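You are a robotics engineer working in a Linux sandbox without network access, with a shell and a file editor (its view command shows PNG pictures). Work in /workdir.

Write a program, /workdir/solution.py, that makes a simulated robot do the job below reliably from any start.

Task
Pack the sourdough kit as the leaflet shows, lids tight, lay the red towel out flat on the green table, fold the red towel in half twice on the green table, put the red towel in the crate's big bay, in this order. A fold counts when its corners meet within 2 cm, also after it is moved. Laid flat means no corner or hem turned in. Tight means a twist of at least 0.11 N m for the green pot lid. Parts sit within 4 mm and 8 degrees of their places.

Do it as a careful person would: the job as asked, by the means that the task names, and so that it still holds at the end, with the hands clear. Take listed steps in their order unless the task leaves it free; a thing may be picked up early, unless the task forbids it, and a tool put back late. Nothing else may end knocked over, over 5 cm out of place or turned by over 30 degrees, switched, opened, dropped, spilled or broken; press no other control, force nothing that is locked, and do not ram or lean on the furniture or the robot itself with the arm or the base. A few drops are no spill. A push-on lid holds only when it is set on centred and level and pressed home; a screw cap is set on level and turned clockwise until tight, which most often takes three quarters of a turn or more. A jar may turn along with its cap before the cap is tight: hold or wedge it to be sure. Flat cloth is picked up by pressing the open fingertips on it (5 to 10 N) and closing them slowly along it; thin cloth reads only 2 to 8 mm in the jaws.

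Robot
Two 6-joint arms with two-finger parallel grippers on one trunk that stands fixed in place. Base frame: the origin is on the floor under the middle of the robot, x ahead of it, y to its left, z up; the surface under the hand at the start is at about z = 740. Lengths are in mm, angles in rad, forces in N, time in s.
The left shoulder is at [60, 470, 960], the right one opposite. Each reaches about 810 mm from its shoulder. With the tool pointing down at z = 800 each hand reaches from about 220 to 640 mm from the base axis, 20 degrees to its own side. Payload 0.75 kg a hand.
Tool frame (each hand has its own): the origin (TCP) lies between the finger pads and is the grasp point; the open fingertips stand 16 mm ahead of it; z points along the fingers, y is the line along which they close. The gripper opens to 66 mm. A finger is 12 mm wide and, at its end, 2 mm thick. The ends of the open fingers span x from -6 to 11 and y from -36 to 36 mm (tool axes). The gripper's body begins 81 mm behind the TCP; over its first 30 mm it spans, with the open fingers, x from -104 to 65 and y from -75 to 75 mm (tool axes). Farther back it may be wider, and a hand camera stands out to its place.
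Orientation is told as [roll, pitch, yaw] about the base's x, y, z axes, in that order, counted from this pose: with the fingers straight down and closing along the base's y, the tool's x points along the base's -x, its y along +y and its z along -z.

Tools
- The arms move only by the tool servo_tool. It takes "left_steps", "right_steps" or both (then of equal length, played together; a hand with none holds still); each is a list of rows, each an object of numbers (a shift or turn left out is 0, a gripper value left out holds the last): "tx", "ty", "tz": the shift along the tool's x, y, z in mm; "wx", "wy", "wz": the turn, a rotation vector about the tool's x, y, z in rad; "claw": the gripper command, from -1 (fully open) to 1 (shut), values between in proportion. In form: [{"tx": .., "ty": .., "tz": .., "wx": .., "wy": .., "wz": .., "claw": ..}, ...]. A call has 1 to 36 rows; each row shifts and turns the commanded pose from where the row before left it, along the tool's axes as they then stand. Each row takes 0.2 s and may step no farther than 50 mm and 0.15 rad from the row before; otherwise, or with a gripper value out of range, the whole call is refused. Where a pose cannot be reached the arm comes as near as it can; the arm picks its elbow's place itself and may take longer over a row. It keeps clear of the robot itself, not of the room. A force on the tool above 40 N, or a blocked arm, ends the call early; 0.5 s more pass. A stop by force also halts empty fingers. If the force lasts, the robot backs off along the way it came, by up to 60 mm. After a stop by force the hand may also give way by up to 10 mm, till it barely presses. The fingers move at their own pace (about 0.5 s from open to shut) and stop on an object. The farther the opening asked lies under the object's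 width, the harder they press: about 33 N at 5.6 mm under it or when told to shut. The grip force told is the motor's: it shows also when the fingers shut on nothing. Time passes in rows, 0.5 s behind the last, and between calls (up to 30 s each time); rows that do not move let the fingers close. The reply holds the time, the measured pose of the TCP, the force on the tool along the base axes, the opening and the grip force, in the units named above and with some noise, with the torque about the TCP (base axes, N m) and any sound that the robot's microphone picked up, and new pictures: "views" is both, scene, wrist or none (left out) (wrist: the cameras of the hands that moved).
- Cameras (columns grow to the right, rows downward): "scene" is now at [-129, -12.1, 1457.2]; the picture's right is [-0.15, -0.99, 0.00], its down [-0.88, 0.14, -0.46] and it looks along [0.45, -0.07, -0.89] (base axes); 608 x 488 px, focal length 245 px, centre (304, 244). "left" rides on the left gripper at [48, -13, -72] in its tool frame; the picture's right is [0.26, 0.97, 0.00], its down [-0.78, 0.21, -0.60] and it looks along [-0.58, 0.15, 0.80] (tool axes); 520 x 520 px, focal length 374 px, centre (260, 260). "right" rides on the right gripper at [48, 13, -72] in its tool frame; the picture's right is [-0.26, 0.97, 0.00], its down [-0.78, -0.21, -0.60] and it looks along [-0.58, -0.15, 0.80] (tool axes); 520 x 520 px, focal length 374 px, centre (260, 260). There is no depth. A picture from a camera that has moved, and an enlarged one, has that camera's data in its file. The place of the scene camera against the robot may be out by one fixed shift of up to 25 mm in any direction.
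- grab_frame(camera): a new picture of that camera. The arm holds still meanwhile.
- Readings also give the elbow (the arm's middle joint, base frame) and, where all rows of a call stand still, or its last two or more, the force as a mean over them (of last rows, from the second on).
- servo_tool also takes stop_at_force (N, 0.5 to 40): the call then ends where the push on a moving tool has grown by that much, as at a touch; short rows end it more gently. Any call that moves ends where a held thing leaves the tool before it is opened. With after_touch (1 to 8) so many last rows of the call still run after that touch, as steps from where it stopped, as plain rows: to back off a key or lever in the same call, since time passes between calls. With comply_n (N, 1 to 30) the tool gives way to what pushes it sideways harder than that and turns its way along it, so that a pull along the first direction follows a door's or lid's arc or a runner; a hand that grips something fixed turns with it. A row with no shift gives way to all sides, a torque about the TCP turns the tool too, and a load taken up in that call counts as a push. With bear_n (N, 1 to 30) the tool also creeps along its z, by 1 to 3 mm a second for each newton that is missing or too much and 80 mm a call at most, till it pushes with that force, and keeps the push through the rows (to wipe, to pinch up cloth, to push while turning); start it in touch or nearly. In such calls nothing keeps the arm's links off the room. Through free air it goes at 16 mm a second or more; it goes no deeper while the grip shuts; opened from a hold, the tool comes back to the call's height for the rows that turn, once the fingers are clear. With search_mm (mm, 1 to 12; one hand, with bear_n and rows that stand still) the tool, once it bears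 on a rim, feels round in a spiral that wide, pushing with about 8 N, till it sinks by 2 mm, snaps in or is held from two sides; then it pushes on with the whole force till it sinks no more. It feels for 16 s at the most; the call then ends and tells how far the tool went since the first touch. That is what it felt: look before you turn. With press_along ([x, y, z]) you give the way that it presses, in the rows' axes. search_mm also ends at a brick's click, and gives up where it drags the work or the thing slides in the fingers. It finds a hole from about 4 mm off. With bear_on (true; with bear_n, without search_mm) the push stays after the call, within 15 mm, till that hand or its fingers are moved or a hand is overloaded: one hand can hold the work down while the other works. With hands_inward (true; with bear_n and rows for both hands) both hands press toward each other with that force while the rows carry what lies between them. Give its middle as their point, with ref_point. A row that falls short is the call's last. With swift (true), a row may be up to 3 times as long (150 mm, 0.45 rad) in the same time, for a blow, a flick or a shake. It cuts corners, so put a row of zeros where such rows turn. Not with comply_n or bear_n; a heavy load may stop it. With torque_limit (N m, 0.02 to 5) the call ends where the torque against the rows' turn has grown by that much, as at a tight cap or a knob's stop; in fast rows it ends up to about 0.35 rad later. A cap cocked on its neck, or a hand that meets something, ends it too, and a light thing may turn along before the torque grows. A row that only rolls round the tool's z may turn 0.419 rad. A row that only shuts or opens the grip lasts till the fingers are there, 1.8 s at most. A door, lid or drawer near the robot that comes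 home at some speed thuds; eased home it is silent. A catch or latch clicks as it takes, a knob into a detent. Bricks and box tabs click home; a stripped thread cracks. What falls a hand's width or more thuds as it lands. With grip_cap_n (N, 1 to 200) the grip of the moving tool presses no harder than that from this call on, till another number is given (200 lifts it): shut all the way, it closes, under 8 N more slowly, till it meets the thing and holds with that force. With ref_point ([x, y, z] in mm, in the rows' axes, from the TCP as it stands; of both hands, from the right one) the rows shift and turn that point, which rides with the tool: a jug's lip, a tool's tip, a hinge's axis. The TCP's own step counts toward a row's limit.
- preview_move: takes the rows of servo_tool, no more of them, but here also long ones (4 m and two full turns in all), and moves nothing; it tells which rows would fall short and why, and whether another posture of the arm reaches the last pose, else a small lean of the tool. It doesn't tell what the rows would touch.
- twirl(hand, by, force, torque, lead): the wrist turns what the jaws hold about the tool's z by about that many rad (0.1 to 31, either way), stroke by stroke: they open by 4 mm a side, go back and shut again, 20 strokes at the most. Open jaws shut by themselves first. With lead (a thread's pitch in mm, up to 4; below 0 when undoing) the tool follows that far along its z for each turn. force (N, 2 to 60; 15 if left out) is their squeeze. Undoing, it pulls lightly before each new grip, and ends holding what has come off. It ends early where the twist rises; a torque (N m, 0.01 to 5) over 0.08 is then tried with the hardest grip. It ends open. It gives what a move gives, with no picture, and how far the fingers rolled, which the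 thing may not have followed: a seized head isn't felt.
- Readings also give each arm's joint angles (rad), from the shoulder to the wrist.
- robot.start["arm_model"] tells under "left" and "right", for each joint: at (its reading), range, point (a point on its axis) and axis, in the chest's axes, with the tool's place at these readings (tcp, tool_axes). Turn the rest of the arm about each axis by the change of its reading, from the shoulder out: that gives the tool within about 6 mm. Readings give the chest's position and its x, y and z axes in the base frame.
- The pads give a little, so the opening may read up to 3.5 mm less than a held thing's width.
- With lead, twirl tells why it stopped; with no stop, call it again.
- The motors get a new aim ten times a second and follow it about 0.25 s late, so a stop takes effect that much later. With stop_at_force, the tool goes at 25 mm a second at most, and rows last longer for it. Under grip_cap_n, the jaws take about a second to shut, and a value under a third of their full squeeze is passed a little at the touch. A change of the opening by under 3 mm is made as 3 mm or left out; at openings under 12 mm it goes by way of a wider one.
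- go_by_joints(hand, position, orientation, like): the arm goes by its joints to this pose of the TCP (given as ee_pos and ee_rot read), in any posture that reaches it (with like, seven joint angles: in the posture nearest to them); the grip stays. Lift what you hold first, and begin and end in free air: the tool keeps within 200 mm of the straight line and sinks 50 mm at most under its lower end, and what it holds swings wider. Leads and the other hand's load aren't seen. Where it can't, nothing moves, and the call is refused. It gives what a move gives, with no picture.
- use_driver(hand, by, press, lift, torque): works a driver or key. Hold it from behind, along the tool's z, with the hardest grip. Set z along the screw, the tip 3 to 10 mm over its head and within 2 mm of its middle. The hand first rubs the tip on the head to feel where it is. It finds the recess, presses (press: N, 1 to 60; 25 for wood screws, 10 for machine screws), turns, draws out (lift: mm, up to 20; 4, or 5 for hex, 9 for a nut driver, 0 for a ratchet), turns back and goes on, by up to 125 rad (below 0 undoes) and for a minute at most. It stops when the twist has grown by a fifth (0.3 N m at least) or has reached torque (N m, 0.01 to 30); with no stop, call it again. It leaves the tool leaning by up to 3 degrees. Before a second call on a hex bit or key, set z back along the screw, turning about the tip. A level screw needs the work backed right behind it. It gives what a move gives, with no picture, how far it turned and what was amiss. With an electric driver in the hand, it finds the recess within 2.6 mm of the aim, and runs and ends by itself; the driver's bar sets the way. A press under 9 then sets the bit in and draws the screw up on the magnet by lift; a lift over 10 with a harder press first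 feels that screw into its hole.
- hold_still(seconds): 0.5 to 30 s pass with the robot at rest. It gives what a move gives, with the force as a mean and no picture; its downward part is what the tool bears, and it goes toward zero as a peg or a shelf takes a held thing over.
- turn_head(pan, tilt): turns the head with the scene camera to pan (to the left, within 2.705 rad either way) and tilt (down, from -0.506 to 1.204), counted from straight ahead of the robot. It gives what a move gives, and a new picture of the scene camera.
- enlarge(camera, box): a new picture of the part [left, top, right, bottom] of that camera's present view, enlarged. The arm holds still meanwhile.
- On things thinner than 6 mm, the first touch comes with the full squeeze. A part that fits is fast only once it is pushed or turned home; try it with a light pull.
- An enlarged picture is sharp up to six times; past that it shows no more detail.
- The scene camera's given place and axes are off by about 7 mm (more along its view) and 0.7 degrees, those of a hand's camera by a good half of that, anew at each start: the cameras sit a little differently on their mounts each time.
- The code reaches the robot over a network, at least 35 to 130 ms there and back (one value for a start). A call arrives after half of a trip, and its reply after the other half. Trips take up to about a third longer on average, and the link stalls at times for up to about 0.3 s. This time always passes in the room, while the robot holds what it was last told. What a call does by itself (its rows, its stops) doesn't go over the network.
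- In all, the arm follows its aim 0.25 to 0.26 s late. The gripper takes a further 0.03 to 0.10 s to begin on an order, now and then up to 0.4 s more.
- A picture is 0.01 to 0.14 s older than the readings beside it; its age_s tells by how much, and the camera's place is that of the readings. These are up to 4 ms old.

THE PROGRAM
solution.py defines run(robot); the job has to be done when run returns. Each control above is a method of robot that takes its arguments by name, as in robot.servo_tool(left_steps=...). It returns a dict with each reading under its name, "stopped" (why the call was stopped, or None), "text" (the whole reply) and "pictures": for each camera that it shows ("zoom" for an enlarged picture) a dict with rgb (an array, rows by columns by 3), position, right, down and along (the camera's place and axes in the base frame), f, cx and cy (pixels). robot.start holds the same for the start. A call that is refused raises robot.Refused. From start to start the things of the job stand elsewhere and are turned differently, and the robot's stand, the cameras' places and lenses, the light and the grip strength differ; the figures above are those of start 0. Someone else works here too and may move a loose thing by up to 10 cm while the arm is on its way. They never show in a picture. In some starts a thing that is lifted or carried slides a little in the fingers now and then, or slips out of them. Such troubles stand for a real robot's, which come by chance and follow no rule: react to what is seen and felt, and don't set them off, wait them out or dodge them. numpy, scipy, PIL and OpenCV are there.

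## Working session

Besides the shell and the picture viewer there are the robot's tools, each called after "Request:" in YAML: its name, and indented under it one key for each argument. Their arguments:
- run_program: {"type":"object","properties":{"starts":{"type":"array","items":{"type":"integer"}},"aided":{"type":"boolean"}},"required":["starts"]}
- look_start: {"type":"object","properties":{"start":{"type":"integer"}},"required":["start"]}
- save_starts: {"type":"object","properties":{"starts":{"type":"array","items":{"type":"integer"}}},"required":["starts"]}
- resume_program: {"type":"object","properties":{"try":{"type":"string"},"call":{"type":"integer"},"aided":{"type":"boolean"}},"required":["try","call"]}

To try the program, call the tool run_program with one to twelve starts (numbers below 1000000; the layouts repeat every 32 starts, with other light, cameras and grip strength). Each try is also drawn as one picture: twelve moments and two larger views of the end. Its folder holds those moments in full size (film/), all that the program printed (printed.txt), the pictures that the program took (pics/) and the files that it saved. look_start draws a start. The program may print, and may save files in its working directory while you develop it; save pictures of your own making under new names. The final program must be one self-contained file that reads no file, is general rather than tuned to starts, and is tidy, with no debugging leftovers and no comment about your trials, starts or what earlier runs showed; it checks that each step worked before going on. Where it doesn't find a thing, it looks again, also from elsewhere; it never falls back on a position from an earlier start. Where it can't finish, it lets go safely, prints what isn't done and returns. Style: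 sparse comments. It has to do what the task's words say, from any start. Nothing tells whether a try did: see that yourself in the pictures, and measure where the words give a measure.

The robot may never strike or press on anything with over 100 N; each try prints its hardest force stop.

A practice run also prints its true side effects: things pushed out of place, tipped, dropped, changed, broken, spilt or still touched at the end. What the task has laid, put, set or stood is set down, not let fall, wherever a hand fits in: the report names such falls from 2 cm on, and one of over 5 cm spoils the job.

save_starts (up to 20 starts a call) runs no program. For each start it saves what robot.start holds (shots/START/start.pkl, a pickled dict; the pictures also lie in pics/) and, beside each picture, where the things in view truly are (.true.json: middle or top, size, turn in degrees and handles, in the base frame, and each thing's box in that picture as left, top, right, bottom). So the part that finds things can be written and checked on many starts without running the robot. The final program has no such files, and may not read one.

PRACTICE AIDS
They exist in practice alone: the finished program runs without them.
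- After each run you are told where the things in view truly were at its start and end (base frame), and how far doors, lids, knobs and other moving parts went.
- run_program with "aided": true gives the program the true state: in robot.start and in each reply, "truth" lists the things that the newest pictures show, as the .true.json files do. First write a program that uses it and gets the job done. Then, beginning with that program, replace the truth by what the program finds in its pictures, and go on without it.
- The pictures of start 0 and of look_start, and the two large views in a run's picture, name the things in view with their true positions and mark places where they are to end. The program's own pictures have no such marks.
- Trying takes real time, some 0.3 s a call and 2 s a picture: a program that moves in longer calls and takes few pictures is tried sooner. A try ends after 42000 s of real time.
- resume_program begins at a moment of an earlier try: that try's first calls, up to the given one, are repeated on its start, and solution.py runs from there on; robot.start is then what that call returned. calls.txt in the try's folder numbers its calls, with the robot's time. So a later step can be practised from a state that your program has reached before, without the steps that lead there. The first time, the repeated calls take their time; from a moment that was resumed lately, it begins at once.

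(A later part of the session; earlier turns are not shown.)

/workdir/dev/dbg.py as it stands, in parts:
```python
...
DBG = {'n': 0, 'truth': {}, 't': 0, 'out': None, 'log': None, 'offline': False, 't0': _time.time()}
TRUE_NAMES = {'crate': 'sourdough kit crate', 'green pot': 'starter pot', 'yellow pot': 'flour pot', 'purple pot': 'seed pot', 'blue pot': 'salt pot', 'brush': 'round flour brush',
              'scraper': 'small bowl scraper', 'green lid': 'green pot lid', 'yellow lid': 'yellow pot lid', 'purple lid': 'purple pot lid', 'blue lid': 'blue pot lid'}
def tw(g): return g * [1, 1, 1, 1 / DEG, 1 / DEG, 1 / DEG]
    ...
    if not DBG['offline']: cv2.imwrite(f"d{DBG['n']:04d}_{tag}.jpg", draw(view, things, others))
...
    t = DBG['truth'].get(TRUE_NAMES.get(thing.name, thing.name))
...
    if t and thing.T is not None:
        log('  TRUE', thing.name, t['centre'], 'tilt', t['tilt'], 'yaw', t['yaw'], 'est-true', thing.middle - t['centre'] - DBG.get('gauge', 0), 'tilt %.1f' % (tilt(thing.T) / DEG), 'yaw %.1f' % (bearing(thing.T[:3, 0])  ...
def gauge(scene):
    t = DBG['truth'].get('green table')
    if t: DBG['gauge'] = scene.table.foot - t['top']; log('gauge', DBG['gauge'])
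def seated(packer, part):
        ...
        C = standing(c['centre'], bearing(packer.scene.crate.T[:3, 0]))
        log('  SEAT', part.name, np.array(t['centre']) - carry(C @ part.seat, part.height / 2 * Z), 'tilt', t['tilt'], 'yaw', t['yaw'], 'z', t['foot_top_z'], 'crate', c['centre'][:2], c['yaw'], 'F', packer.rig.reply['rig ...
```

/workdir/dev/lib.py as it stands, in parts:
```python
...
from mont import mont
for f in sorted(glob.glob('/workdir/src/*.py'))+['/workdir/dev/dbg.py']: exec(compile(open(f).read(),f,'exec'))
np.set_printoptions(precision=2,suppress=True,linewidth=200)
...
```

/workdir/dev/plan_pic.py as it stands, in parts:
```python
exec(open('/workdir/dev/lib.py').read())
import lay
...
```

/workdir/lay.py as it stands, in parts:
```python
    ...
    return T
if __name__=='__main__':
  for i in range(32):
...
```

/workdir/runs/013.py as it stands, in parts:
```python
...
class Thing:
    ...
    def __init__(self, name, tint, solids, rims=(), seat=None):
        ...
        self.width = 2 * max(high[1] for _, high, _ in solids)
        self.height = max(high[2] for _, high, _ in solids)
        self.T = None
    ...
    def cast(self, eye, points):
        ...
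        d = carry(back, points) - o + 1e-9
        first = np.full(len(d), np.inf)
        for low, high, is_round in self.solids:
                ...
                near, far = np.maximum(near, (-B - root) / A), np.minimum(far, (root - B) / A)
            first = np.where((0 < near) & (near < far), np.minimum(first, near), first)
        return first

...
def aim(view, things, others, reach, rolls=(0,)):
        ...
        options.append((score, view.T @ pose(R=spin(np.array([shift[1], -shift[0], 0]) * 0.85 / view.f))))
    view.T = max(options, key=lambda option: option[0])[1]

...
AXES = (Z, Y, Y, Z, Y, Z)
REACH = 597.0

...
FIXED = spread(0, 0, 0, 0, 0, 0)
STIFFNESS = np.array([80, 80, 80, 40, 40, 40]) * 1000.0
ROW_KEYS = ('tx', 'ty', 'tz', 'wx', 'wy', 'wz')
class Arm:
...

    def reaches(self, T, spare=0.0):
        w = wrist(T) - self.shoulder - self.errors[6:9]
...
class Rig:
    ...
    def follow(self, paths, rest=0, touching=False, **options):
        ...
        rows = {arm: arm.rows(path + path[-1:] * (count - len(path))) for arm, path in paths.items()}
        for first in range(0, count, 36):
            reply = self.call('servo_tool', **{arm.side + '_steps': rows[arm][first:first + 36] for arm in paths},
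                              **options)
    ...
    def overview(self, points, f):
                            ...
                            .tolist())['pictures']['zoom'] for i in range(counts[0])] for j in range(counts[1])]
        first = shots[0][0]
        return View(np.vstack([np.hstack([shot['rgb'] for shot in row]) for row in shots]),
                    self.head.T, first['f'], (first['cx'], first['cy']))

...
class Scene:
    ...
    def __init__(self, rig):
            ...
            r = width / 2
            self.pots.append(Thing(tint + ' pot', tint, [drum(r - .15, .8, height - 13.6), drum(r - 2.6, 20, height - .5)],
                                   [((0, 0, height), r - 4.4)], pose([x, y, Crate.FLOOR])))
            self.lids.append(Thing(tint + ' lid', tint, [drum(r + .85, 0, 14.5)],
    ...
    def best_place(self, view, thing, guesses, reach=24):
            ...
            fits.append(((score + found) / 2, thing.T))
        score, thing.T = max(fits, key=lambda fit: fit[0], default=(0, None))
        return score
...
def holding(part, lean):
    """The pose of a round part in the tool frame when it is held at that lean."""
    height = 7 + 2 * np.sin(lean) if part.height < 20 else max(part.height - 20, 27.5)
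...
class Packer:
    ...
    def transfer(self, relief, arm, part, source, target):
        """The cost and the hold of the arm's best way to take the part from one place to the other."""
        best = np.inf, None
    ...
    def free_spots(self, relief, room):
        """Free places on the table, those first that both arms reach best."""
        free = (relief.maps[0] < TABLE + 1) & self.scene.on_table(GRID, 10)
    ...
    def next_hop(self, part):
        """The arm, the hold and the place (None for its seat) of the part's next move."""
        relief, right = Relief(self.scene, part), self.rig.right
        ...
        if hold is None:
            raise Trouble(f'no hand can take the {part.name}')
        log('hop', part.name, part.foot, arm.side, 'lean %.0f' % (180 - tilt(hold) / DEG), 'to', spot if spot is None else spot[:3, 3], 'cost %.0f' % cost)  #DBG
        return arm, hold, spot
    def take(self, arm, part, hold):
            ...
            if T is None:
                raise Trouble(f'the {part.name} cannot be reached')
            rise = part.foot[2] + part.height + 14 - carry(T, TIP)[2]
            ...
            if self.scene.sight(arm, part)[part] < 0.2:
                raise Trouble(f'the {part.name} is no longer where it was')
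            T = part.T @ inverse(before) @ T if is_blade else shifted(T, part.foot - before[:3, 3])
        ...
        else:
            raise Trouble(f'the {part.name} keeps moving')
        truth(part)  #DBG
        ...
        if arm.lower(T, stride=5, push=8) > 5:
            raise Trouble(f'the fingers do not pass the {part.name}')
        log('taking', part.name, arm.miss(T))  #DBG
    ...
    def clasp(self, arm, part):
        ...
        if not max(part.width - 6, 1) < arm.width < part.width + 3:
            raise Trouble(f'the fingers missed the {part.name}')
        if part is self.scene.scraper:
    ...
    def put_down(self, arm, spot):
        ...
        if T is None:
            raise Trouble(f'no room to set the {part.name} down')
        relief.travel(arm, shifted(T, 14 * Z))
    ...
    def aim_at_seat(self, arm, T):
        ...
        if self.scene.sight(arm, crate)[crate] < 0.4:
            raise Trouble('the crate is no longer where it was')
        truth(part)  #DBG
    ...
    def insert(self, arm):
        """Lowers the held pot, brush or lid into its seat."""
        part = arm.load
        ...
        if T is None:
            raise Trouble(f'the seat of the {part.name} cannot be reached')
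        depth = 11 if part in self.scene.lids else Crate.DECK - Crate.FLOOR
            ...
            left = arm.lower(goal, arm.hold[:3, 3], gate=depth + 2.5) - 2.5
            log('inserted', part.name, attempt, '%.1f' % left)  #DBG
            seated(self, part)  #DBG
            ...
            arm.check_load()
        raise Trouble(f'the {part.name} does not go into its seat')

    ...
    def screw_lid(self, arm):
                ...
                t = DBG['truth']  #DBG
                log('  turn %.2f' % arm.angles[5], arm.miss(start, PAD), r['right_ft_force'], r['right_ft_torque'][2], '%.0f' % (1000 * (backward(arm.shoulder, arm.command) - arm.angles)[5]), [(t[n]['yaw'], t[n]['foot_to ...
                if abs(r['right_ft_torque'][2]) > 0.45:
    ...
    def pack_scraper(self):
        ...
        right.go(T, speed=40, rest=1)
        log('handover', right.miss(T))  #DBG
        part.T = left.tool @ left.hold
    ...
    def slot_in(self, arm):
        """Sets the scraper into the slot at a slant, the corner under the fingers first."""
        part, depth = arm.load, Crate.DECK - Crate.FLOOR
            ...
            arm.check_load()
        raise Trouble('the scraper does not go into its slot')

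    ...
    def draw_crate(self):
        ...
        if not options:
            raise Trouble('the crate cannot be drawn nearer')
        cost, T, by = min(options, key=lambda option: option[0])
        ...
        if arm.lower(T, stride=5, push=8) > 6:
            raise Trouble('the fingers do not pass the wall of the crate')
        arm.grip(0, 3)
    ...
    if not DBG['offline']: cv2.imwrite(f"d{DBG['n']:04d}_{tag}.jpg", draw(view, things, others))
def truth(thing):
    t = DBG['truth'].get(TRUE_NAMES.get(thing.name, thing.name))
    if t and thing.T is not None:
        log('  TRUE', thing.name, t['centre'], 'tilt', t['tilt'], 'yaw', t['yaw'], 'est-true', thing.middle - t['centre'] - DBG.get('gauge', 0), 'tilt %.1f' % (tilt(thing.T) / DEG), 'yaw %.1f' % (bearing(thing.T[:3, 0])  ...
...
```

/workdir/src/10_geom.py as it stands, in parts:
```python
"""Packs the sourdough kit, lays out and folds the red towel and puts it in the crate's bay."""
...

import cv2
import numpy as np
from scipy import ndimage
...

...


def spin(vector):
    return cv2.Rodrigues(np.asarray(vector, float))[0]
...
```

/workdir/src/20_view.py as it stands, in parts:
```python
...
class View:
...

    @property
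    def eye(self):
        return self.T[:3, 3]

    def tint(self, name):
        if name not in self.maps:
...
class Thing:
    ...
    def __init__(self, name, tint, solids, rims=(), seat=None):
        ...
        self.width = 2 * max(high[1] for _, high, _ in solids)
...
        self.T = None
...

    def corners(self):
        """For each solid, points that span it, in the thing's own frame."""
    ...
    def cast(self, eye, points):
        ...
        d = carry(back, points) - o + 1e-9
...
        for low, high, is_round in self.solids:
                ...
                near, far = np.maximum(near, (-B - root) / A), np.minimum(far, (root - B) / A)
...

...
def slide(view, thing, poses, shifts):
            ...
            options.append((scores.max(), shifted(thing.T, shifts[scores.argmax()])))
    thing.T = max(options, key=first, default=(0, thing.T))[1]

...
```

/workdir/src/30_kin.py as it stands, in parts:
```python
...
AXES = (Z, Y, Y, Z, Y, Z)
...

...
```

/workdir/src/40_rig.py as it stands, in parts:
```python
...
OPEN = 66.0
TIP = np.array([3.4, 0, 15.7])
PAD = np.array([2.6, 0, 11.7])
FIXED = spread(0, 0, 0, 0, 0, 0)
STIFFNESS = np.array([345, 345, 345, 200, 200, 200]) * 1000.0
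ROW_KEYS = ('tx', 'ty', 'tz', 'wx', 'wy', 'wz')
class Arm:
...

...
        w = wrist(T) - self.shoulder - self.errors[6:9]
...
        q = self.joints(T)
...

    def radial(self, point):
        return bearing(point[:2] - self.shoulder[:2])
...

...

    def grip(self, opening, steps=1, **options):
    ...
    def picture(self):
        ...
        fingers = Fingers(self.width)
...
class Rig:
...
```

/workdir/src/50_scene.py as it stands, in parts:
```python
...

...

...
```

View /workdir/v/a.png

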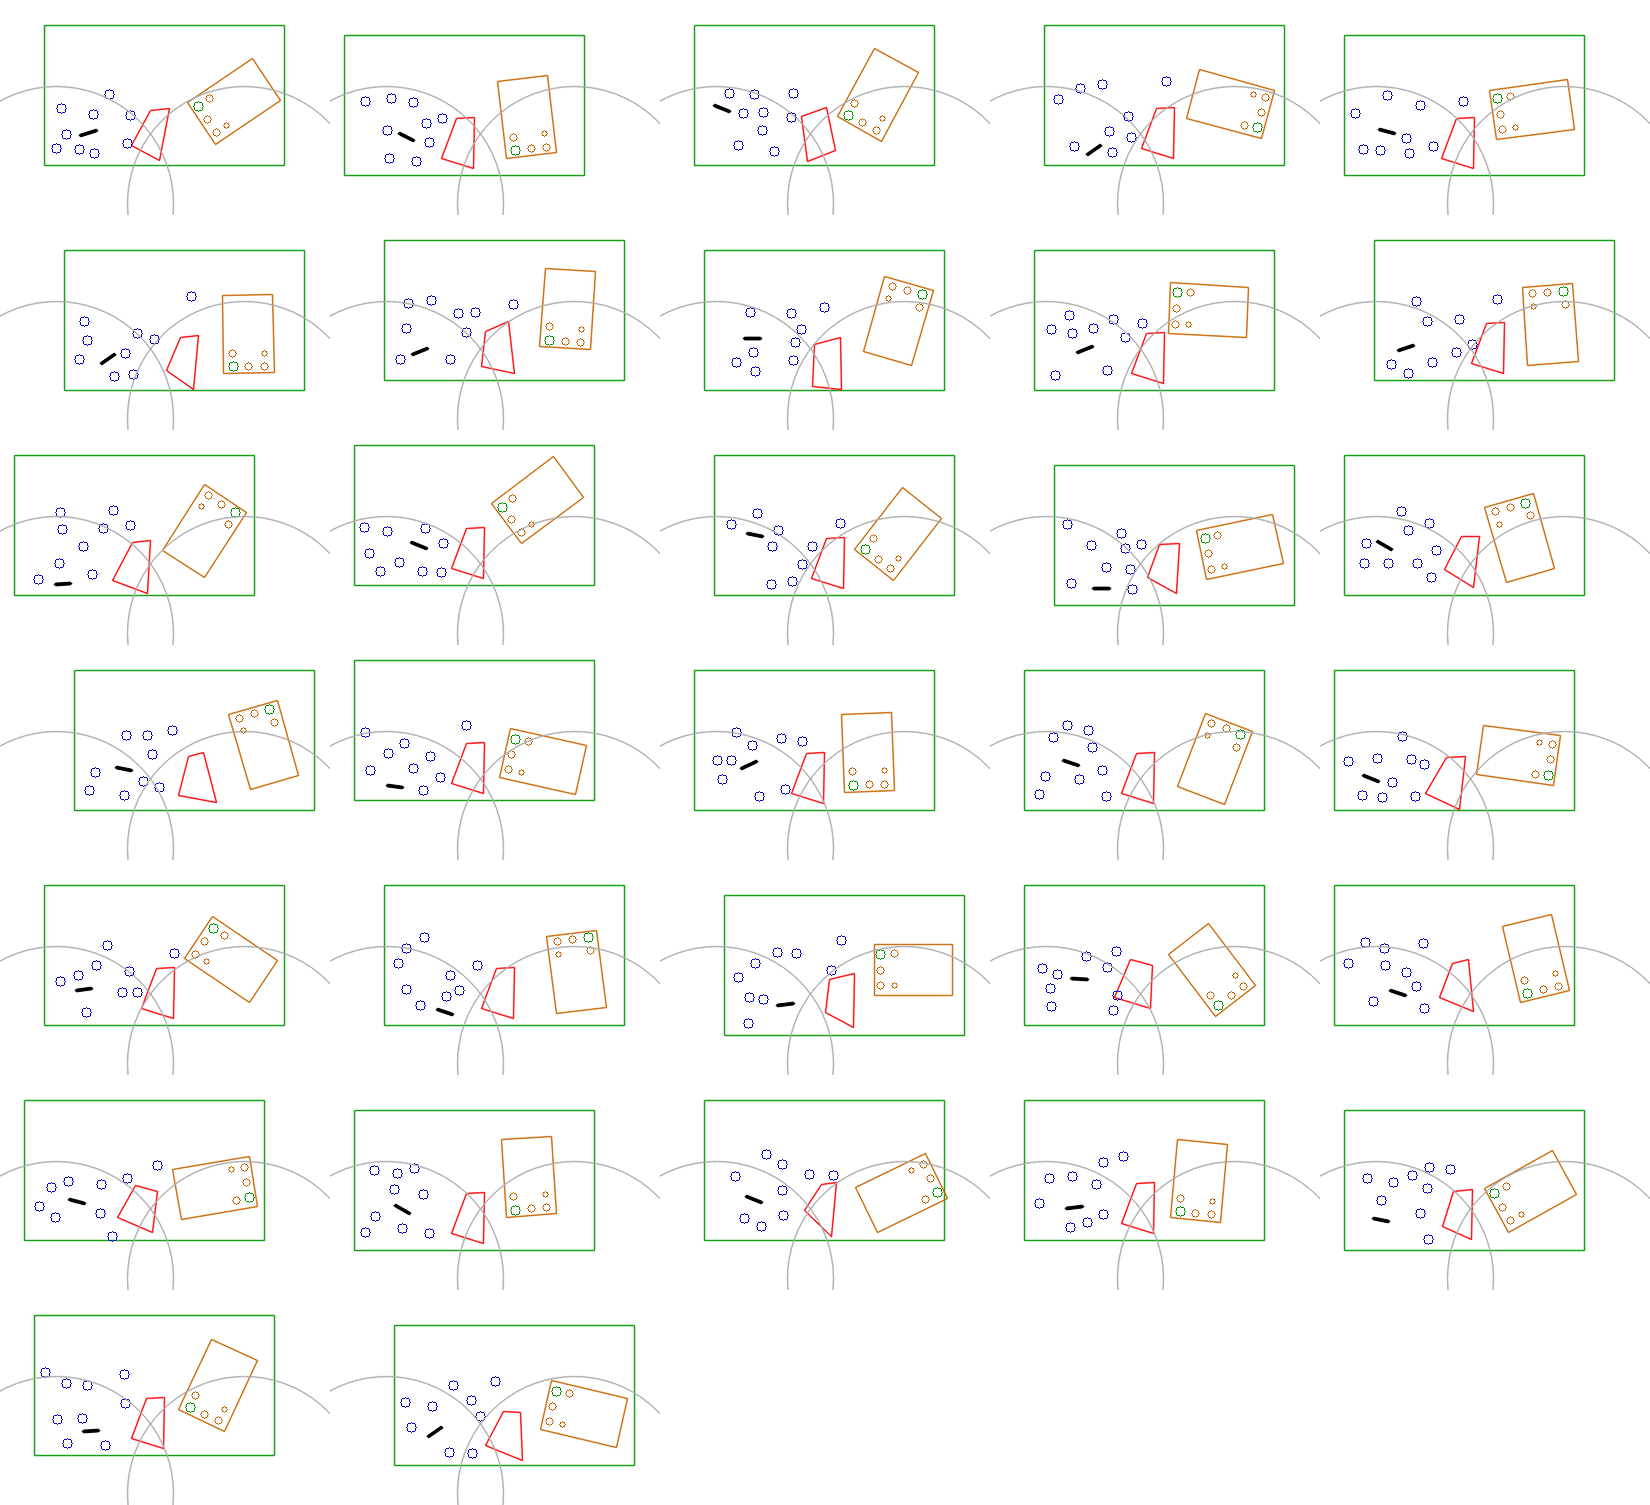

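```bash
cd /workdir && python3 - <<'E'
import re
def sub(f,a,b):
    s=open(f).read(); assert s.count(a)==1,(f,a,s.count(a)); open(f,'w').write(s.replace(a,b))
f='src/40_rig.py'
sub(f,"np.array([80, 80, 80, 40, 40, 40]) * 1000.0","np.array([345, 345, 345, 200, 200, 200]) * 1000.0")
s=open(f).read(); a=s.index("    def reaches(self"); b=s.index("    def radial(")
s=s[:a]+'''    def strain(self, T):
        """0 where the arm reaches the pose with ease, 1 at its limits."""
        w = wrist(T) - self.shoulder - self.errors[6:9]
        if norm(w) > REACH:
            return (norm(w) - REACH) / 40 + 1
        q = self.joints(T)
        return max(0, (norm(w) - REACH) / 40 + 1, (220 - norm(w[:2])) / 70, (0.55 - q[4]) / 0.33, (q[4] - 1.9) / 0.25,
                   (abs(q[5]) - 2.5) / 0.45, (abs(q[3]) - 2.4) / 0.5)

'''+s[b:]
s=s.replace('''    def grip(self, opening''','''    def roll(self, angle, step=0.14, **options):
        """Turns the last joint alone."""
        count = int(np.ceil(abs(angle) / step))
        self.command = self.command @ pose(R=spin(angle * Z))
        return self.act([{'wz': float(angle / count)}] * count, **options)

    def grip(self, opening''')
open(f,'w').write(s)
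sub('src/30_kin.py','REACH = 597.0','REACH = 602.0')
f='src/50_scene.py'
sub(f,"[drum(r - .15, .8, height - 13.6), drum(r - 2.6, 20, height - .5)]","[drum(r + .1, .4, height - 14), drum(r - 2.6, 20, height - 1.3)]")
sub(f,"r - 4.4)]","r - 4.6)]")
s=open(f).read(); a=s.index("    def check_hold("); b=s.index("    def check_blade(")
s=s[:a]+'''    def check_hold(self, arm, view):
        """Finds how a round part sits in the fingers, where it may have slid or pivoted."""
        part = arm.load
        pivoted = [pose(PAD, spin(angle * DEG * Y)) @ pose(-PAD) @ arm.hold for angle in range(-18, 19, 3)]
        slide(view, part, pivoted, np.array([[x, 0, z] for x in range(-8, 9) for z in range(-8, 11)]))
        found = align(view, {part: spread(2, 1, 2, 2, 3, 1)}, reaches=(7, 5, 3, 2, 2), any_edge=True)[0][part]
        log('  hold', part.name, '%.2f' % found, tw(gap(arm.hold, part.T)))  #DBG
        show('hold', view, [part])  #DBG
        if found > 0.6:
            arm.hold = part.T
        part.T = arm.tool @ arm.hold
        return found

    def follow_moved_crate(self):
        """Finds the crate again near its last place, while an arm may hide some of it."""
        guesses = [self.crate.T @ pose(R=spin(angle * DEG * Z)) for angle in range(-30, 31, 3)]
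        if self.best_place(self.overview(), self.crate, guesses, 120) < 0.3:
            raise Trouble('the crate is not in view')
        self.follow_crate()

'''+s[b:]
s=s.replace("self.height = max(high[2] for _, high, _ in solids)","XX")
open(f,'w').write(s)
sub('src/20_view.py',"self.height = max(high[2] for _, high, _ in solids)","self.height = max([high[2] for _, high, _ in solids] + [centre[2] for centre, _ in rims])")
sub('src/40_rig.py',"TIP = np.array([3.4, 0, 15.7])","TIP = np.array([3.4, 0, 15.7])\nPAD = np.array([2.6, 0, 11.7])")

f='src/55_plan.py'
s=open(f).read(); a=s.index("class Relief:")
s=s[:a]+'''class Relief:
    """How high things stand on the table, widened by margins of -1 to 4 cells."""

    def __init__(self, scene, *without):
        heights = TABLE + np.maximum(scene.towel * ('towel' not in without), scene.leaflet)
        for thing in scene.known:
            if thing not in without:
                for corners in thing.corners():
                    corners = carry(thing.T, corners)
                    heights = np.maximum(heights, footprint(corners) * np.float32(corners[:, 2].max()))
        self.heights = heights
        self.maps = np.array([cv2.erode(heights, disk(1))] + [cv2.dilate(heights, disk(margin)) for margin in range(5)])

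    def depths(self, points):
        """How deep the points reach into the relief, for each margin."""
        i, j = cells(points).T
        return (self.maps[:, i, j] - points[:, 2]).max(1)

    def cost(self, arm, T, points):
        """How awkward and how tight the pose is; about 40 at the limit of what can be done."""
        strain = max(arm.strain(T), arm.strain(shifted(T, 80 * Z)))
        if strain > 1:
            return np.inf
        depths, q = self.depths(carry(T, points)), arm.joints(T)
        return (np.inf if depths[0] > 0 else
                np.clip(depths[1:], 0, 8) @ (6, 2, 1, .5, .3) + 40 * strain ** 3 + 2 * abs(q[3]) + 1.5 * q[5] ** 2)

    def best_pose(self, arm, place, hold, opening, turns=24):
        """The cost and the tool pose of the best way to have a thing, held so, at that place."""
        points, best = hand_points(opening), (np.inf, None)
        for turn in range(turns):
            T = place @ pose(R=spin(2 * np.pi * turn / turns * Z)) @ inverse(hold)
            if abs(T[2, 1]) < 0.15:
                best = min(best, (self.cost(arm, T, points), T), key=first)
        return best

    def travel(self, arm, goal, rest=2):
        """Up, across over everything and down to the goal."""
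        points = hand_points(arm.width)
        if arm.load:
            points = np.vstack([points] + [carry(arm.hold, corners) for corners in arm.load.corners()])
        for _ in range(3):
            start = arm.tool
            top = max(T[2, 3] + self.depths(carry(T, points))[-1] for T in [start] + arm.path(goal, 60)) + 15
            if not arm.load and norm(arm.miss(goal)[:2]) > 40:
                top = max(top, TABLE + 95)
            arm.go(*[shifted(T, (top - T[2, 3]) * Z) for T in (start, goal) if T[2, 3] < top], goal, rest=rest)
            arm.check_load()
            if norm(arm.miss(goal)) < 12:
                return
        raise Trouble(f'the {arm.side} arm is held up')
'''
open(f,'w').write(s)
sub('src/10_geom.py','''def spin(vector):''','''def first(option):
    return option[0]


def spin(vector):''')
for f in ('src/20_view.py','src/50_scene.py'):
    s=open(f).read().replace("key=lambda option: option[0]","key=first").replace("key=lambda fit: fit[0]","key=first")
    if f.endswith('view.py'): s=s.replace("first = np.full(len(d), np.inf)","nearest = np.full(len(d), np.inf)").replace("first = np.where((0 < near) & (near < far), np.minimum(first, near), first)\n        return first","nearest = np.where((0 < near) & (near < far), np.minimum(nearest, near), nearest)\n        return nearest")
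    open(f,'w').write(s)
s=open('src/40_rig.py').read()
s=s.replace("for first in range(0, count, 36)","for at in range(0, count, 36)").replace("[first:first + 36]","[at:at + 36]").replace("first = shots[0][0]","shot = shots[0][0]").replace("first['f'], (first['cx'], first['cy'])","shot['f'], (shot['cx'], shot['cy'])")
open('src/40_rig.py','w').write(s)
E
cat > src/60_kit.py <<'E'
# ---------------------------------------------------------------- packing the kit

HALF_TURN = pose(R=spin(np.pi * Z))
CRATE_CORNERS = np.array([[-126, -195, 0], [126, -195, 0], [126, 195, 0], [-126, 195, 0.0]])
LEANS = np.array([0, 10, 20, 27, 34, 40, 46]) * DEG
HOLE_DEPTH = Crate.DECK - Crate.FLOOR


def holding(part, lean):
    """The pose of a round part in the tool frame when it is held at that lean."""
    height = 7 + 2 * np.sin(abs(lean)) if part.height < 20 else max(part.height - 20, 27.5)
    R = downward(0, lean)
    return inverse(pose(height * Z - R @ PAD, R))


def holding_blade(lean):
    """The same for the scraper, held by one end; below 0 the hand's camera is on top."""
    R = downward(np.pi * (lean < 0), lean * DEG)
    return inverse(pose([-28, 0, 46] - R @ PAD, R))


def dragged(C, point, by):
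    """Where a crate at C comes to when it is dragged a short way by a point of it."""
    centre = carry(C, -30 * Y)
    lever = np.cross(Z, carry(C, point) - centre) / 160
    shift = np.linalg.solve(np.eye(3) + np.outer(lever, lever), by)
    return pose(centre + shift, spin(lever @ shift / 160 * Z)) @ pose(-centre) @ C


class Packer:
    def __init__(self, rig, scene):
        self.rig, self.scene = rig, scene

    def seat(self, part):
        return self.scene.crate.T @ part.seat

    def relief(self, part):
        """What is in the way of the hand that moves this part."""
        return Relief(self.scene, part, *[pot for pot, lid in zip(self.scene.pots, self.scene.lids) if lid is part])

    def transfer(self, relief, arm, part, source, target):
        """The cost and the hold of the arm's best way to take the part from one place to the other."""
        best, leans = (np.inf, None), LEANS
        if target[2, 3] > TABLE + 1:
            leans = LEANS[:1] if part is self.scene.lids[0] else LEANS[:4]
        for lean in leans:
            hold, cost = holding(part, lean), 40 * lean
            for place, opening in ((target, part.width + 10), (source, part.width + 22)):
                if cost < best[0]:
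                    cost += relief.best_pose(arm, place, hold, min(opening, OPEN))[0]
            best = min(best, (cost, hold), key=first)
        return best

    def free_spots(self, relief, room, count=40):
        """Free places on the table, those first that both arms reach best."""
        free = (relief.heights < TABLE + 1) & self.scene.on_table(GRID, 10)
        space = ndimage.distance_transform_edt(free)[::4, ::4] * CELL
        spots, space = GRID[::4, ::4][space > room], space[space > room]
        beyond = [np.maximum(norm((spots - arm.shoulder)[:, :2], axis=1) - 570, 0) for arm in self.rig.arms]
        spots = spots[np.argsort(beyond[0] + 1.3 * beyond[1] - 2 * np.minimum(space, room + 25))]
        for _ in range(count):
            if len(spots):
                yield standing(spots[0])
                spots = spots[norm(spots - spots[0], axis=1) > 30]

    def next_hop(self, part):
        """The arm, the hold and the place (None for its seat) of the part's next move."""
        relief, right = self.relief(part), self.rig.right
        cost, hold = self.transfer(relief, right, part, part.T, self.seat(part))
        options = [(cost, right, hold, None)]
        for spot in self.free_spots(relief, part.radius + 14):
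            if len(options) > 10 or cost < 45:
                break
            onward = self.transfer(relief, right, part, spot, self.seat(part))[0]
            if onward == np.inf:
                onward = norm((spot[:3, 3] - right.shoulder)[:2]) - 400
                if onward > norm((part.foot - right.shoulder)[:2]) - 440:
                    continue
            for arm in self.rig.arms:
                effort, hold = self.transfer(relief, arm, part, part.T, spot)
                if hold is not None and norm(spot[:3, 3] - part.foot) > 30:
                    options.append((35 + effort + onward, arm, hold, spot))
        cost, arm, hold, spot = min(options, key=first)
        if hold is None:
            raise Trouble(f'no hand can take the {part.name}')
        log('hop', part.name, part.foot, arm.side, 'lean %.0f' % (180 - tilt(hold) / DEG), 'to', spot if spot is None else spot[:3, 3], 'cost %.0f' % cost)  #DBG
        return arm, hold, spot

    def take(self, arm, part, hold):
        is_blade = part is self.scene.scraper
        opening = min(part.width + 22, OPEN)
        self.rig.park([other for other in self.rig.arms if other is not arm])
        for _ in range(3):
            before = part.T
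            T = Relief(self.scene, part).best_pose(arm, part.T, hold, opening, 2 if is_blade else 24)[1]
            if T is None:
                raise Trouble(f'the {part.name} cannot be reached')
            rise = part.top + 14 - carry(T, TIP)[2]
            arm.grip(opening)
            Relief(self.scene).travel(arm, shifted(T, rise * Z))
            if self.scene.sight(arm, part)[part] < 0.2:
                raise Trouble(f'the {part.name} is no longer where it was')
            T = part.T @ inverse(before) @ T if is_blade else shifted(T, part.foot - before[:3, 3])
            if norm(part.foot - before[:3, 3]) < 7:
                break
        else:
            raise Trouble(f'the {part.name} keeps moving')
        truth(part)  #DBG
        arm.go(shifted(T, (rise - 6) * Z), shifted(T, 14 * Z), speed=70)
        if arm.lower(T, stride=5, push=8) > 5:
            raise Trouble(f'the fingers do not pass the {part.name}')
        if arm.miss(T)[2] < -2.5:
            arm.go(T, speed=20, rest=1)
        log('taking', part.name, arm.miss(T))  #DBG
        self.clasp(arm, part)
        arm.go(shifted(T, 18 * Z), speed=50)
        arm.check_load()

    def clasp(self, arm, part):
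        hold = inverse(arm.tool) @ part.T
        arm.grip(part.width + 9)
        arm.grip(0, 3)
        log('took', part.name, arm.width)  #DBG
        if not max(part.width - 6, 1) < arm.width < part.width + 3:
            raise Trouble(f'the fingers missed the {part.name}')
        if part is self.scene.scraper:
            across = hold[:3, 1]
            hold = pose(R=spin(np.cross(across, np.sign(across[1]) * Y))) @ hold
        hold[1, 3] = 0
        arm.load, arm.hold = part, hold

    def release(self, arm, away=40 * Z):
        if arm.load:
            arm.load.T = arm.tool @ arm.hold
        arm.load = None
        arm.grip(min(arm.width + 11, OPEN), 2)
        arm.go(shifted(arm.tool, away), speed=120)

    def put_down(self, arm, spot):
        part = arm.load
        relief = Relief(self.scene, part)
        T = relief.best_pose(arm, spot, arm.hold, part.width + 8)[1]
        if T is None:
            raise Trouble(f'no room to set the {part.name} down')
        relief.travel(arm, shifted(T, 16 * Z))
        self.scene.sight(arm)
        T = upright(T @ arm.hold, spot[:3, 3]) @ inverse(arm.hold)
        arm.go(shifted(T, 7 * Z), speed=50)
        arm.lower(shifted(T, -2 * Z), arm.hold[:3, 3], stride=4, push=5)
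        log('put', part.name, arm.miss(T))  #DBG
        self.release(arm)
        truth(part)  #DBG
        part.T = standing(part.foot)

    def over_seat(self, arm, height):
        """Brings the held part over its seat and looks at both; returns the tool pose that seats it."""
        part, crate = arm.load, self.scene.crate
        for _ in range(4):
            relief, before = self.relief(part), crate.T
            T = relief.best_pose(arm, self.seat(part), arm.hold, part.width + 8, 2 if part is self.scene.scraper else 24)[1]
            if T is None:
                raise Trouble(f'the seat of the {part.name} cannot be reached')
            if norm(arm.miss(T)[:2]) < 15:
                arm.go(shifted(arm.tool, (height - arm.miss(T)[2]) * Z), shifted(T, height * Z), speed=70, rest=2)
                arm.check_load()
            else:
                Relief(self.scene, part).travel(arm, shifted(T, height * Z))
            if self.scene.sight(arm, crate)[crate] < 0.5:
                self.scene.follow_moved_crate()
            elif norm(self.seat(part)[:3, 3] - carry(before, part.seat[:3, 3])) < 8:
                truth(part)  #DBG
                return crate.T @ inverse(before) @ T @ arm.hold @ inverse(arm.hold)
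        raise Trouble('the crate keeps moving')

    def insert(self, arm):
        """Lowers the held pot, brush or lid into its seat."""
        part = arm.load
        depth = 11 if part in self.scene.lids else HOLE_DEPTH
        for attempt in range(6):
            T = self.over_seat(arm, depth + 22)
            T = upright(T @ arm.hold, self.seat(part)[:3, 3]) @ inverse(arm.hold)
            goal = shifted(T, 1.1 * (attempt > 1) * heading(2.5 * attempt) - 2 * Z)
            arm.go(shifted(goal, (depth + 15) * Z), speed=50)
            left = arm.lower(goal, arm.hold[:3, 3], push=5.5, gate=depth + 2) - 2
            log('inserted', part.name, attempt, '%.1f' % left)  #DBG
            seated(self, part)  #DBG
            arm.check_load()
            if left < depth - 4:
                return
        raise Trouble(f'the {part.name} does not go into its seat')

    def push(self, arm, forces):
        """Presses down ever harder till a lid snaps on; tells whether it did."""
        start = arm.aim = arm.tool
        for force in forces:
            if 'snap' in self.rig.sounds or not arm.press(force, start):
                break
            log('  press', force, arm.miss(start), self.rig.reply['right_ft_force'])  #DBG
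            if arm.miss(start)[2] < -5:
                break
        arm.press(0, arm.tool)
        return 'snap' in self.rig.sounds

    def press_lid(self, arm):
        """Presses the lid home, first as it is held, then with the shut fingertips."""
        part = arm.load
        snapped = self.push(arm, (8, 14, 20))
        seated(self, part)  #DBG
        self.release(arm, 32 * Z)
        if not snapped:
            arm.grip(0)
            T = shifted(arm.tool, carry(self.seat(part), part.height * Z) - carry(arm.tool, TIP))
            arm.go(shifted(T, 12 * Z), speed=50)
            arm.lower(T, push=4)
            snapped = self.push(arm, (14, 20, 25, 30, 34))
            seated(self, part)  #DBG
            arm.go(shifted(T, 40 * Z), speed=120)
        if not snapped:
            raise Trouble(f'the {part.name} does not snap on')

    def screw_lid(self, arm):
        """Turns the lid on, bearing down so that the pot stays put."""
        part = arm.load
        for stroke in range(3):
            start = arm.aim = arm.tool
            arm.press(12 + 3 * stroke, start)
            tight = False
            while arm.angles[5] < 2.3 and not tight:
                r = arm.roll(0.42)
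                t = DBG['truth']  #DBG
                log('  turn %.2f' % arm.angles[5], arm.miss(start, 0 * Z), r['right_ft_force'], r['right_ft_torque'][2], '%.0f' % (1000 * (backward(arm.shoulder, arm.command) - arm.angles)[5]), [(t[n]['yaw'], t[n]['foot_top_z'][0], t[n]['tilt']) for n in ('green pot lid', 'starter pot') if n in t])  #DBG
                tight = abs(r['right_ft_torque'][2]) > 0.5
            arm.aim = arm.tool
            arm.press(0, arm.tool)
            if tight or stroke == 2:
                break
            arm.grip(OPEN)
            T = upright(arm.tool @ arm.hold, self.seat(part)[:3, 3] + 2 * Z) @ inverse(arm.hold)
            arm.go(shifted(arm.tool, 20 * Z), speed=80)
            arm.roll(-2.6 - arm.angles[5], 0.35)
            T = downward(bearing(-arm.tool[:3, 0]))
            T = pose(self.seat(part)[:3, 3] + 9 * Z - T @ (1, 0, PAD[2]), T)
            arm.go(shifted(T, 14 * Z), speed=60)
            arm.lower(T, stride=4)
            log('  regrasp', arm.miss(T))  #DBG
            arm.grip(0, 3)
        seated(self, part)  #DBG
        self.release(arm)

    def pass_scraper(self):
        """The left hand takes the scraper by one end and passes it to the right."""
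        scene, left, right = self.scene, self.rig.left, self.rig.right
        part = scene.scraper
        relief = Relief(scene, part)
        holds = [min(map(holding_blade, leans), key=lambda hold: relief.best_pose(arm, place, hold, 26, 2)[0])
                 for arm, place, leans in ((left, part.T, (40, 48, -36)), (right, self.seat(part), (45, -36)))]
        self.take(left, part, holds[0])
        place = standing((390, 0), np.pi / 2, TABLE)
        place[2, 3] += max(relief.depths(carry(place, next(part.corners())))[-1] + 25, 80)
        relief.travel(left, min((place @ turn @ inverse(left.hold) for turn in (pose(), HALF_TURN)), key=lambda T: T[1, 2]))
        scene.check_blade(left)
        T = max((part.T @ turn @ inverse(holds[1]) for turn in (pose(), HALF_TURN)), key=lambda T: T[1, 2])
        right.grip(34)
        relief.travel(right, T @ pose(-70 * Z))
        left.check_load()
        right.go(T @ pose(-25 * Z), speed=70)
        right.go(T, speed=40, rest=1)
        log('handover', right.miss(T))  #DBG
        part.T = left.tool @ left.hold
        self.clasp(right, part)
        self.release(left, -70 * left.tool[:3, 2])
        scene.check_blade(right)
        self.rig.park([left])

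    def slot_in(self, arm):
        """Sets the scraper into the slot at a slant, the corner under the fingers first."""
        part = arm.load
        for aside in (0, 0, 1, -1, 0, 1.8, -1.8, .5, -.5, 0):
            self.over_seat(arm, HOLE_DEPTH + 30)
            self.scene.check_blade(arm)
            seat = self.seat(part)
            T = (seat if seat[:3, 0] @ part.T[:3, 0] > 0 else seat @ HALF_TURN) @ inverse(arm.hold)
            ahead = unit(T[:3, 2] * (1, 1, 0))
            across = np.cross(ahead, Z)
            corner = seat[:3, 3] - 40 * ahead
            point = carry(inverse(T), corner)
            slanted = pose(corner, spin(9 * DEG * across) @ T[:3, :3]) @ pose(-point)
            goal = shifted(slanted, 3 * ahead + aside * across + (HOLE_DEPTH - 5) * Z)
            arm.go(shifted(goal, 20 * Z), speed=50)
            left = arm.lower(goal, point, gate=5)
            log('corner', aside, '%.1f' % left)  #DBG
            if left < 2 and arm.lower(shifted(slanted, 1.5 * Z), point) < 3:
                arm.go(shifted(T, 2 * Z), speed=20, touching=True)
                return
            seated(self, part)  #DBG
        raise Trouble('the scraper does not go into its slot')

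    def shortfall(self, C):
        """How far the holes of a crate at C lie outside the right arm's easy reach."""
        holes = norm((carry(C, [(x, y, 0) for x, y, _ in Crate.HOLES]) - self.rig.right.shoulder)[:, :2], axis=1)
        return max(holes[0] - 560, holes.max() - 590, 280 - holes.min(), 0)

    def plan_drag(self, shortfall):
        """The tool poses of the drag by a wall that best makes up the crate's shortfall."""
        scene, arm = self.scene, self.rig.right
        relief, whole = Relief(scene, scene.crate, *scene.packed), Relief(scene, scene.crate)
        rim = np.vstack([line(a, b, Z, 10)[:, 0] for a, b in zip(CRATE_CORNERS, np.roll(CRATE_CORNERS, 1, 0))])
        walls = [(x, 192.5, 0) for x in (-85, -40, 0, 40, 85)] + [(x, y, 90) for x in (-123.5, 123.5) for y in (-30, 20, 90, 155)]
        room = max(relief.depths(carry(scene.crate.T, rim) + Z)[1], 0)
        options = []
        for (x, y, yaw), half in itertools.product(walls, (0, 180)):
            grasp = pose((x, y, 26), downward((yaw + half) * DEG)) @ pose(-PAD)
            effort = whole.cost(arm, scene.crate.T @ grasp, hand_points(34))
            for way in map(heading, np.arange(0, 360, 20) * DEG) if effort < np.inf else ():
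                C, path = scene.crate.T, [scene.crate.T @ grasp]
                for distance in range(15, 230, 15):
                    C = dragged(C, (x, y, 0), 15 * way)
                    path = path + [C @ grasp]
                    if (not scene.on_table(carry(C, CRATE_CORNERS), -12).all() or arm.strain(path[-1]) > 0.8
                            or relief.depths(carry(C, rim) + Z)[1] > room):
                        break
                    pushed = way @ unit(carry(C, -30 * Y) - path[-1][:3, 3])
                    options.append((effort / 2 + distance * (1.3 + 0.3 * pushed) + 6 * shortfall(dragged(C, (x, y, 0), -12 * way)), path))
        if not options:
            raise Trouble('the crate cannot be drawn nearer')
        return min(options, key=first)[1]

    def drag_crate(self, shortfall):
        scene, arm, crate = self.scene, self.rig.right, self.scene.crate
        path, before = self.plan_drag(shortfall), crate.T
        log('drag', path[0][:3, 3], tw(gap(path[0], path[-1])), shortfall(crate.T), shortfall(path[-1] @ inverse(path[0]) @ crate.T), 'crate to', (path[-1] @ inverse(path[0]) @ crate.T)[:3, 3])  #DBG
        arm.grip(34)
        Relief(scene).travel(arm, shifted(path[0], 40 * Z))
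        if scene.sight(arm, crate)[crate] < 0.3 or norm(crate.foot - before[:3, 3]) > 10:
            raise Trouble('the crate is no longer where it was')
        path = [crate.T @ inverse(before) @ T for T in path]
        arm.go(shifted(path[0], 12 * Z), speed=70)
        if arm.lower(path[0], stride=5, push=8) > 6:
            raise Trouble('the fingers do not pass the wall of the crate')
        arm.grip(0, 3)
        self.rig.follow({arm: path + [shifted(path[-1], (path[-1] - path[-2])[:3, 3] / 3)]}, touching=True)
        log('drawn', arm.miss(path[-1]), arm.width, self.rig.reply['right_ft_force'])  #DBG
        arm.go(arm.tool, touching=True)
        arm.grip(20)
        self.release(arm)

    def advance(self, part):
        """Takes the part to its seat, by way of the table where one hand cannot do it."""
        arm = self.rig.right
        if part is self.scene.scraper:
            self.pass_scraper()
            self.slot_in(arm)
        else:
            for _ in range(4):
                arm, hold, spot = self.next_hop(part)
                self.take(arm, part, hold)
                if spot is None:
                    break
                self.put_down(arm, spot)
            else:
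                raise Trouble(f'the {part.name} cannot be brought to its seat')
            self.rig.sounds = ''
            self.insert(arm)
        if part is self.scene.lids[0]:
            self.screw_lid(arm)
        elif part in self.scene.lids:
            self.press_lid(arm)
        else:
            self.release(arm)
        log('DONE', part.name)  #DBG
        seated(self, part)  #DBG
        self.scene.packed.append(part)
        self.scene.follow_crate()

    def let_go(self):
        """Sets down whatever the hands hold, and lifts them clear."""
        for arm in self.rig.arms:
            if arm.load:
                relief = Relief(self.scene, arm.load)
                spots = [(relief.best_pose(arm, spot, arm.hold, arm.load.width + 8)[0], spot)
                         for spot in self.free_spots(relief, arm.load.radius + 14)]
                with contextlib.suppress(Trouble, ValueError):
                    self.put_down(arm, min(spots, key=first)[1])
            if arm.load or arm.tool[2, 3] < 860:
                self.release(arm)

    def pack(self):
        scene, drags = self.scene, 0
        for _ in range(len(scene.parts) + 20):
            try:
                waiting = [part for part in scene.parts if part not in scene.packed]
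                if not waiting:
                    return
                if self.shortfall(scene.crate.T) > 0 and drags < 5:
                    drags += 1
                    self.drag_crate(self.shortfall)
                elif waiting[0].T is None:
                    raise Trouble(f'the {waiting[0].name} is not in view')
                else:
                    self.advance(waiting[0])
            except Trouble as trouble:
                log('TROUBLE', trouble)  #DBG
                truth(waiting[0], True)  #DBG
                self.let_go()
            scene.survey()
            truth(scene.crate)  #DBG
E
python3 - <<'E'
def sub(f,a,b):
    s=open(f).read(); assert s.count(a)==1,(f,a,s.count(a)); open(f,'w').write(s.replace(a,b))
sub('/workdir/src/10_geom.py','import cv2\n','import contextlib\nimport itertools\n\nimport cv2\n')
sub('/workdir/src/20_view.py','''    def corners(self):''','''    @property
    def top(self):
        return max(carry(self.T, corners)[:, 2].max() for corners in self.corners())

    def corners(self):''')
sub('/workdir/src/60_kit.py',"return crate.T @ inverse(before) @ T @ arm.hold @ inverse(arm.hold)","return crate.T @ inverse(before) @ T")
sub('/workdir/dev/dbg.py',"def truth(thing):\n    t = DBG['truth'].get(TRUE_NAMES.get(thing.name, thing.name))\n","def truth(thing, raw=False):\n    t = DBG['truth'].get(TRUE_NAMES.get(thing.name, thing.name))\n    if raw: return log('  RAW', t)\n")
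E
cat > dev/t13.py <<'E'
exec(open('/workdir/dev/lib.py').read())
import lay
class Fake:
    def __init__(s,i): s.start=pickle.load(open(f'/workdir/shots/{i}/start.pkl','rb'))
def world(i):
    rig=Rig(Fake(i)); s=Scene(rig); T=lay.truth(i)
    s.table.T=standing(T.get('green table',{'top':[600,-70]})['top'])
    for t in [s.crate,s.rest]+s.parts:
        n=TRUE_NAMES.get(t.name,t.name)
        if n in T: t.T=truthT(T[n])
    if s.rest.T is None: s.rest.T=shifted(s.scraper.T,-6*Z)
    v=vw(f'/workdir/shots/{i}/pics/000_scene.png'); s.find_clutter(v)
    patch=np.maximum(footprint(np.array(T['red towel']['corners'])),s.towel>0)>0
    s.towel=np.float32(patch*np.minimum(15+1.5*CELL*ndimage.distance_transform_edt(patch),60)); s.leaflet=0*s.towel
    return rig,s,Packer(rig,s)
if __name__=='__main__':
  log=lambda *a:None
  for i in map(int,sys.argv[1:]):
    rig,s,p=world(i); t0=time.time(); out=[i]
    for k in range(4):
        if p.shortfall(s.crate.T)<=0: break
        try: path=p.plan_drag(p.shortfall)
        except Trouble as e: out.append(str(e)); break
        b=p.shortfall(s.crate.T); s.crate.T=path[-1]@inverse(path[0])@s.crate.T; g=gap(path[0],path[-1]); out.append('drag %.0f>%.0f (%.0fmm %.0fdeg)'%(b,p.shortfall(s.crate.T),norm(g[:3]),g[5]/DEG))
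    r=Relief(s,s.scraper)
    out.append([round(r.best_pose(rig.left,s.scraper.T,holding_blade(l),26,2)[0],0) for l in (40,48,-36)])
    out.append([round(r.best_pose(rig.right,p.seat(s.scraper),holding_blade(l),26,2)[0],0) for l in (45,-36)])
    s.packed.append(s.scraper); s.follow_crate()
    for part in s.parts[1:]:
        h=''
        try:
          for k in range(4):
            arm,hold,spot=p.next_hop(part); h+=arm.side[0]+'%.0f'%(180-tilt(hold)/DEG)
            if spot is None: break
            part.T=spot
        except Trouble as e: h+='FAIL'
        out.append(h); s.packed.append(part); s.follow_crate()
    print(*[str(o).replace('np.float64','') for o in out],'%.0fs'%(time.time()-t0),flush=True)
E
(python3 dev/t13.py $(seq 0 15) > v/p0.txt 2>&1 &  python3 dev/t13.py $(seq 16 31) > v/p1.txt 2>&1; wait); cat v/p0.txt v/p1.txt
```

```text
0 [(11.0), (13.0), (1.0)] [(24.0), (30.0)] l0r10 l20r0 l0r10 l20r0 l0r10 l20r0 l20r0 l0r20 l0r20 22s
1 [(11.0), (11.0), (2.0)] [(11.0), (2.0)] l0r0 l0r0 l0r0 l0r0 l0r0 l0r0 l0r0 l0r0 l0r0 19s
2 [(8.0), (9.0), (2.0)] [(10.0), (5.0)] l0r10 l0r20 l0r10 l34r0 l0r10 l46r0 l0r10 l0r10 l0r10 22s
3 [(36.0), inf, (0.0)] [inf, inf] l0r0 r27 l0r0 l10r0 l0r0 l0r0 r34r0 l27r0 r27 15s
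4 drag 58>0 (75mm -2deg) [(10.0), (11.0), (2.0)] [(15.0), (14.0)] l10r0 l10r0 l10r0 l10r0 l27r0 l10r0 l10r0 l10r0 l10r0 22s
5 drag 22>0 (45mm -1deg) [(39.0), inf, (0.0)] [(11.0), (2.0)] l0r0 l10r0 r27 r10 r10 l0r0 l0r0 l0r0 r27 10s
6 [(12.0), (16.0), (1.0)] [(9.0), (2.0)] l20r0 l34r10 l20r0 l0r0 r20 l10r0 l0r0 l0r0 l10r0 14s
7 drag 72>0 (90mm 1deg) [(9.0), (10.0), (2.0)] [(9.0), (2.0)] l0r0 l20r0 r20 l0r10 r27 l0r0 r27 l0r10 r27 12s
8 drag 127>0 (135mm 7deg) [(12.0), (16.0), (1.0)] [(34.0), (38.0)] l10r10 l0r10 r27 l0r10 r27 l0r0 r27 l0r0 l0r10 13s
9 drag 74>0 (90mm -1deg) [(11.0), (13.0), (1.0)] [(9.0), (2.0)] l20r0 l20r0 l0r0 l0r0 r20 l0r0 r27 l0r10 r10 12s
10 drag 118>0 (135mm -18deg) [(14.0), (21.0), (1.0)] [(13.0), (11.0)] l20r0 l20r0 l20r0 l20r10 l34r0 l10r0 l10r0 l10r10 l27r0 43s
11 drag 163>9 (225mm -18deg) drag 9>0 (30mm -1deg) [(9.0), (9.0), (3.0)] [inf, inf] l20r0 l27r0 l20r0 l20r0 l20r0 l27r0 l20r0 l20r0 l20r0 28s
12 [(8.0), (8.0), (3.0)] [(12.0), (1.0)] r20 l20r20 l0r0 r20 r10 l20r0 l0r0 r10 l0r0 9s
13 [(12.0), (21.0), (1.0)] [inf, (4.0)] r20 l0r0 r10 l20r0 l10r0 r0 l0r0 l0r0 l0r0 10s
14 drag 117>0 (165mm -17deg) [(9.0), (10.0), (2.0)] [(9.0), (2.0)] l10r0 l27r0 l20r0 l20r10 l10r0 l27r0 l20r0 l20r10 l10r0 19s
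15 drag 144>0 (180mm -22deg) [(8.0), (9.0), (4.0)] [(9.0), (3.0)] l46r0 r27 r0 l27r0 r10 l0r0 l0r0 r27 r27 12s
16 drag 58>0 (75mm 6deg) [(11.0), (13.0), (2.0)] [(12.0), (5.0)] l20r0 l46r0 l20r0 l20r0 l20r0 l20r0 l20r0 l20r0 l20r0 34s
17 [(10.0), (12.0), (2.0)] [(10.0), (2.0)] r27 l27r0 l20r0 l34r0 l20r0 l20r0 l34r0 l27r0 l27r0 14s
18 drag 43>0 (74mm 9deg) [(9.0), (10.0), (2.0)] [(9.0), (2.0)] l20r0 l34r0 l20r0 l0r20 l20r0 r34r0 l20r0 l0r20 l0r27 23s
19 [(11.0), (12.0), (1.0)] [(14.0), (13.0)] l10r0 l10r0 l10r0 l10r0 l10r0 l10r0 l10r0 l10r0 l10r0 19s
20 drag 130>0 (150mm 12deg) [(10.0), (11.0), (1.0)] [(12.0), (2.0)] l0r10 l0r20 l10r10 r20 l0r10 l20r20r0 r20 l0r0 l0r0 15s
21 drag 69>0 (90mm -3deg) [(10.0), (11.0), (1.0)] [(9.0), (3.0)] l0r0 l0r0 l27r0 l0r0 l10r0 l0r0 r27 l0r0 r27 16s
22 [(10.0), (13.0), (5.0)] [inf, inf] l0r0 l34r0 r34r0 l0r0 l20r0 l0r0 r10 l0r0 l0r0 18s
23 [(9.0), (10.0), (2.0)] [(11.0), (1.0)] l27r0 l10r10 l0r0 l0r0 l0r0 l20r0 l0r0 l0r0 r27 21s
24 [(10.0), (11.0), (2.0)] [(9.0), (2.0)] l10r0 l10r0 l10r0 l10r0 l27r0 l10r0 l10r0 l10r0 l10r0 24s
25 [(10.0), (11.0), (2.0)] [inf, inf] l20r0 l20r0 l20r0 r40r0 l20r0 l10r0 l10r0 l10r0 l10r0 24s
26 [(11.0), (11.0), (2.0)] [(9.0), (2.0)] l10r0 l20r0 l10r0 l10r0 l10r0 l20r0 l10r0 l10r0 l10r0 22s
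27 [(9.0), (10.0), (2.0)] [(11.0), (5.0)] l27r0 l27r10 r27 l40r10 r20 l0r0 l0r0 l0r10 l0r0 13s
28 [(10.0), (11.0), (1.0)] [(10.0), (2.0)] l0r20 l46r0 l20r0 l20r0 l20r0 l20r0 l0r20 l0r20 l0r27 17s
29 [(12.0), (15.0), (2.0)] [inf, inf] l10r0 l0r10 l27r0 l20r0 l10r0 l10r0 l10r0 l10r0 l0r0 17s
30 [(11.0), (13.0), (1.0)] [(10.0), (4.0)] l0r20 l27r0 l0r20 l20r0 l34r0 l27r0 l0r20 l20r0 l20r0 18s
31 [(41.0), inf, (0.0)] [(25.0), (2.0)] l20r0 l20r0 l0r0 r10 r27 l0r0 l0r0 r27 r0 11s
```

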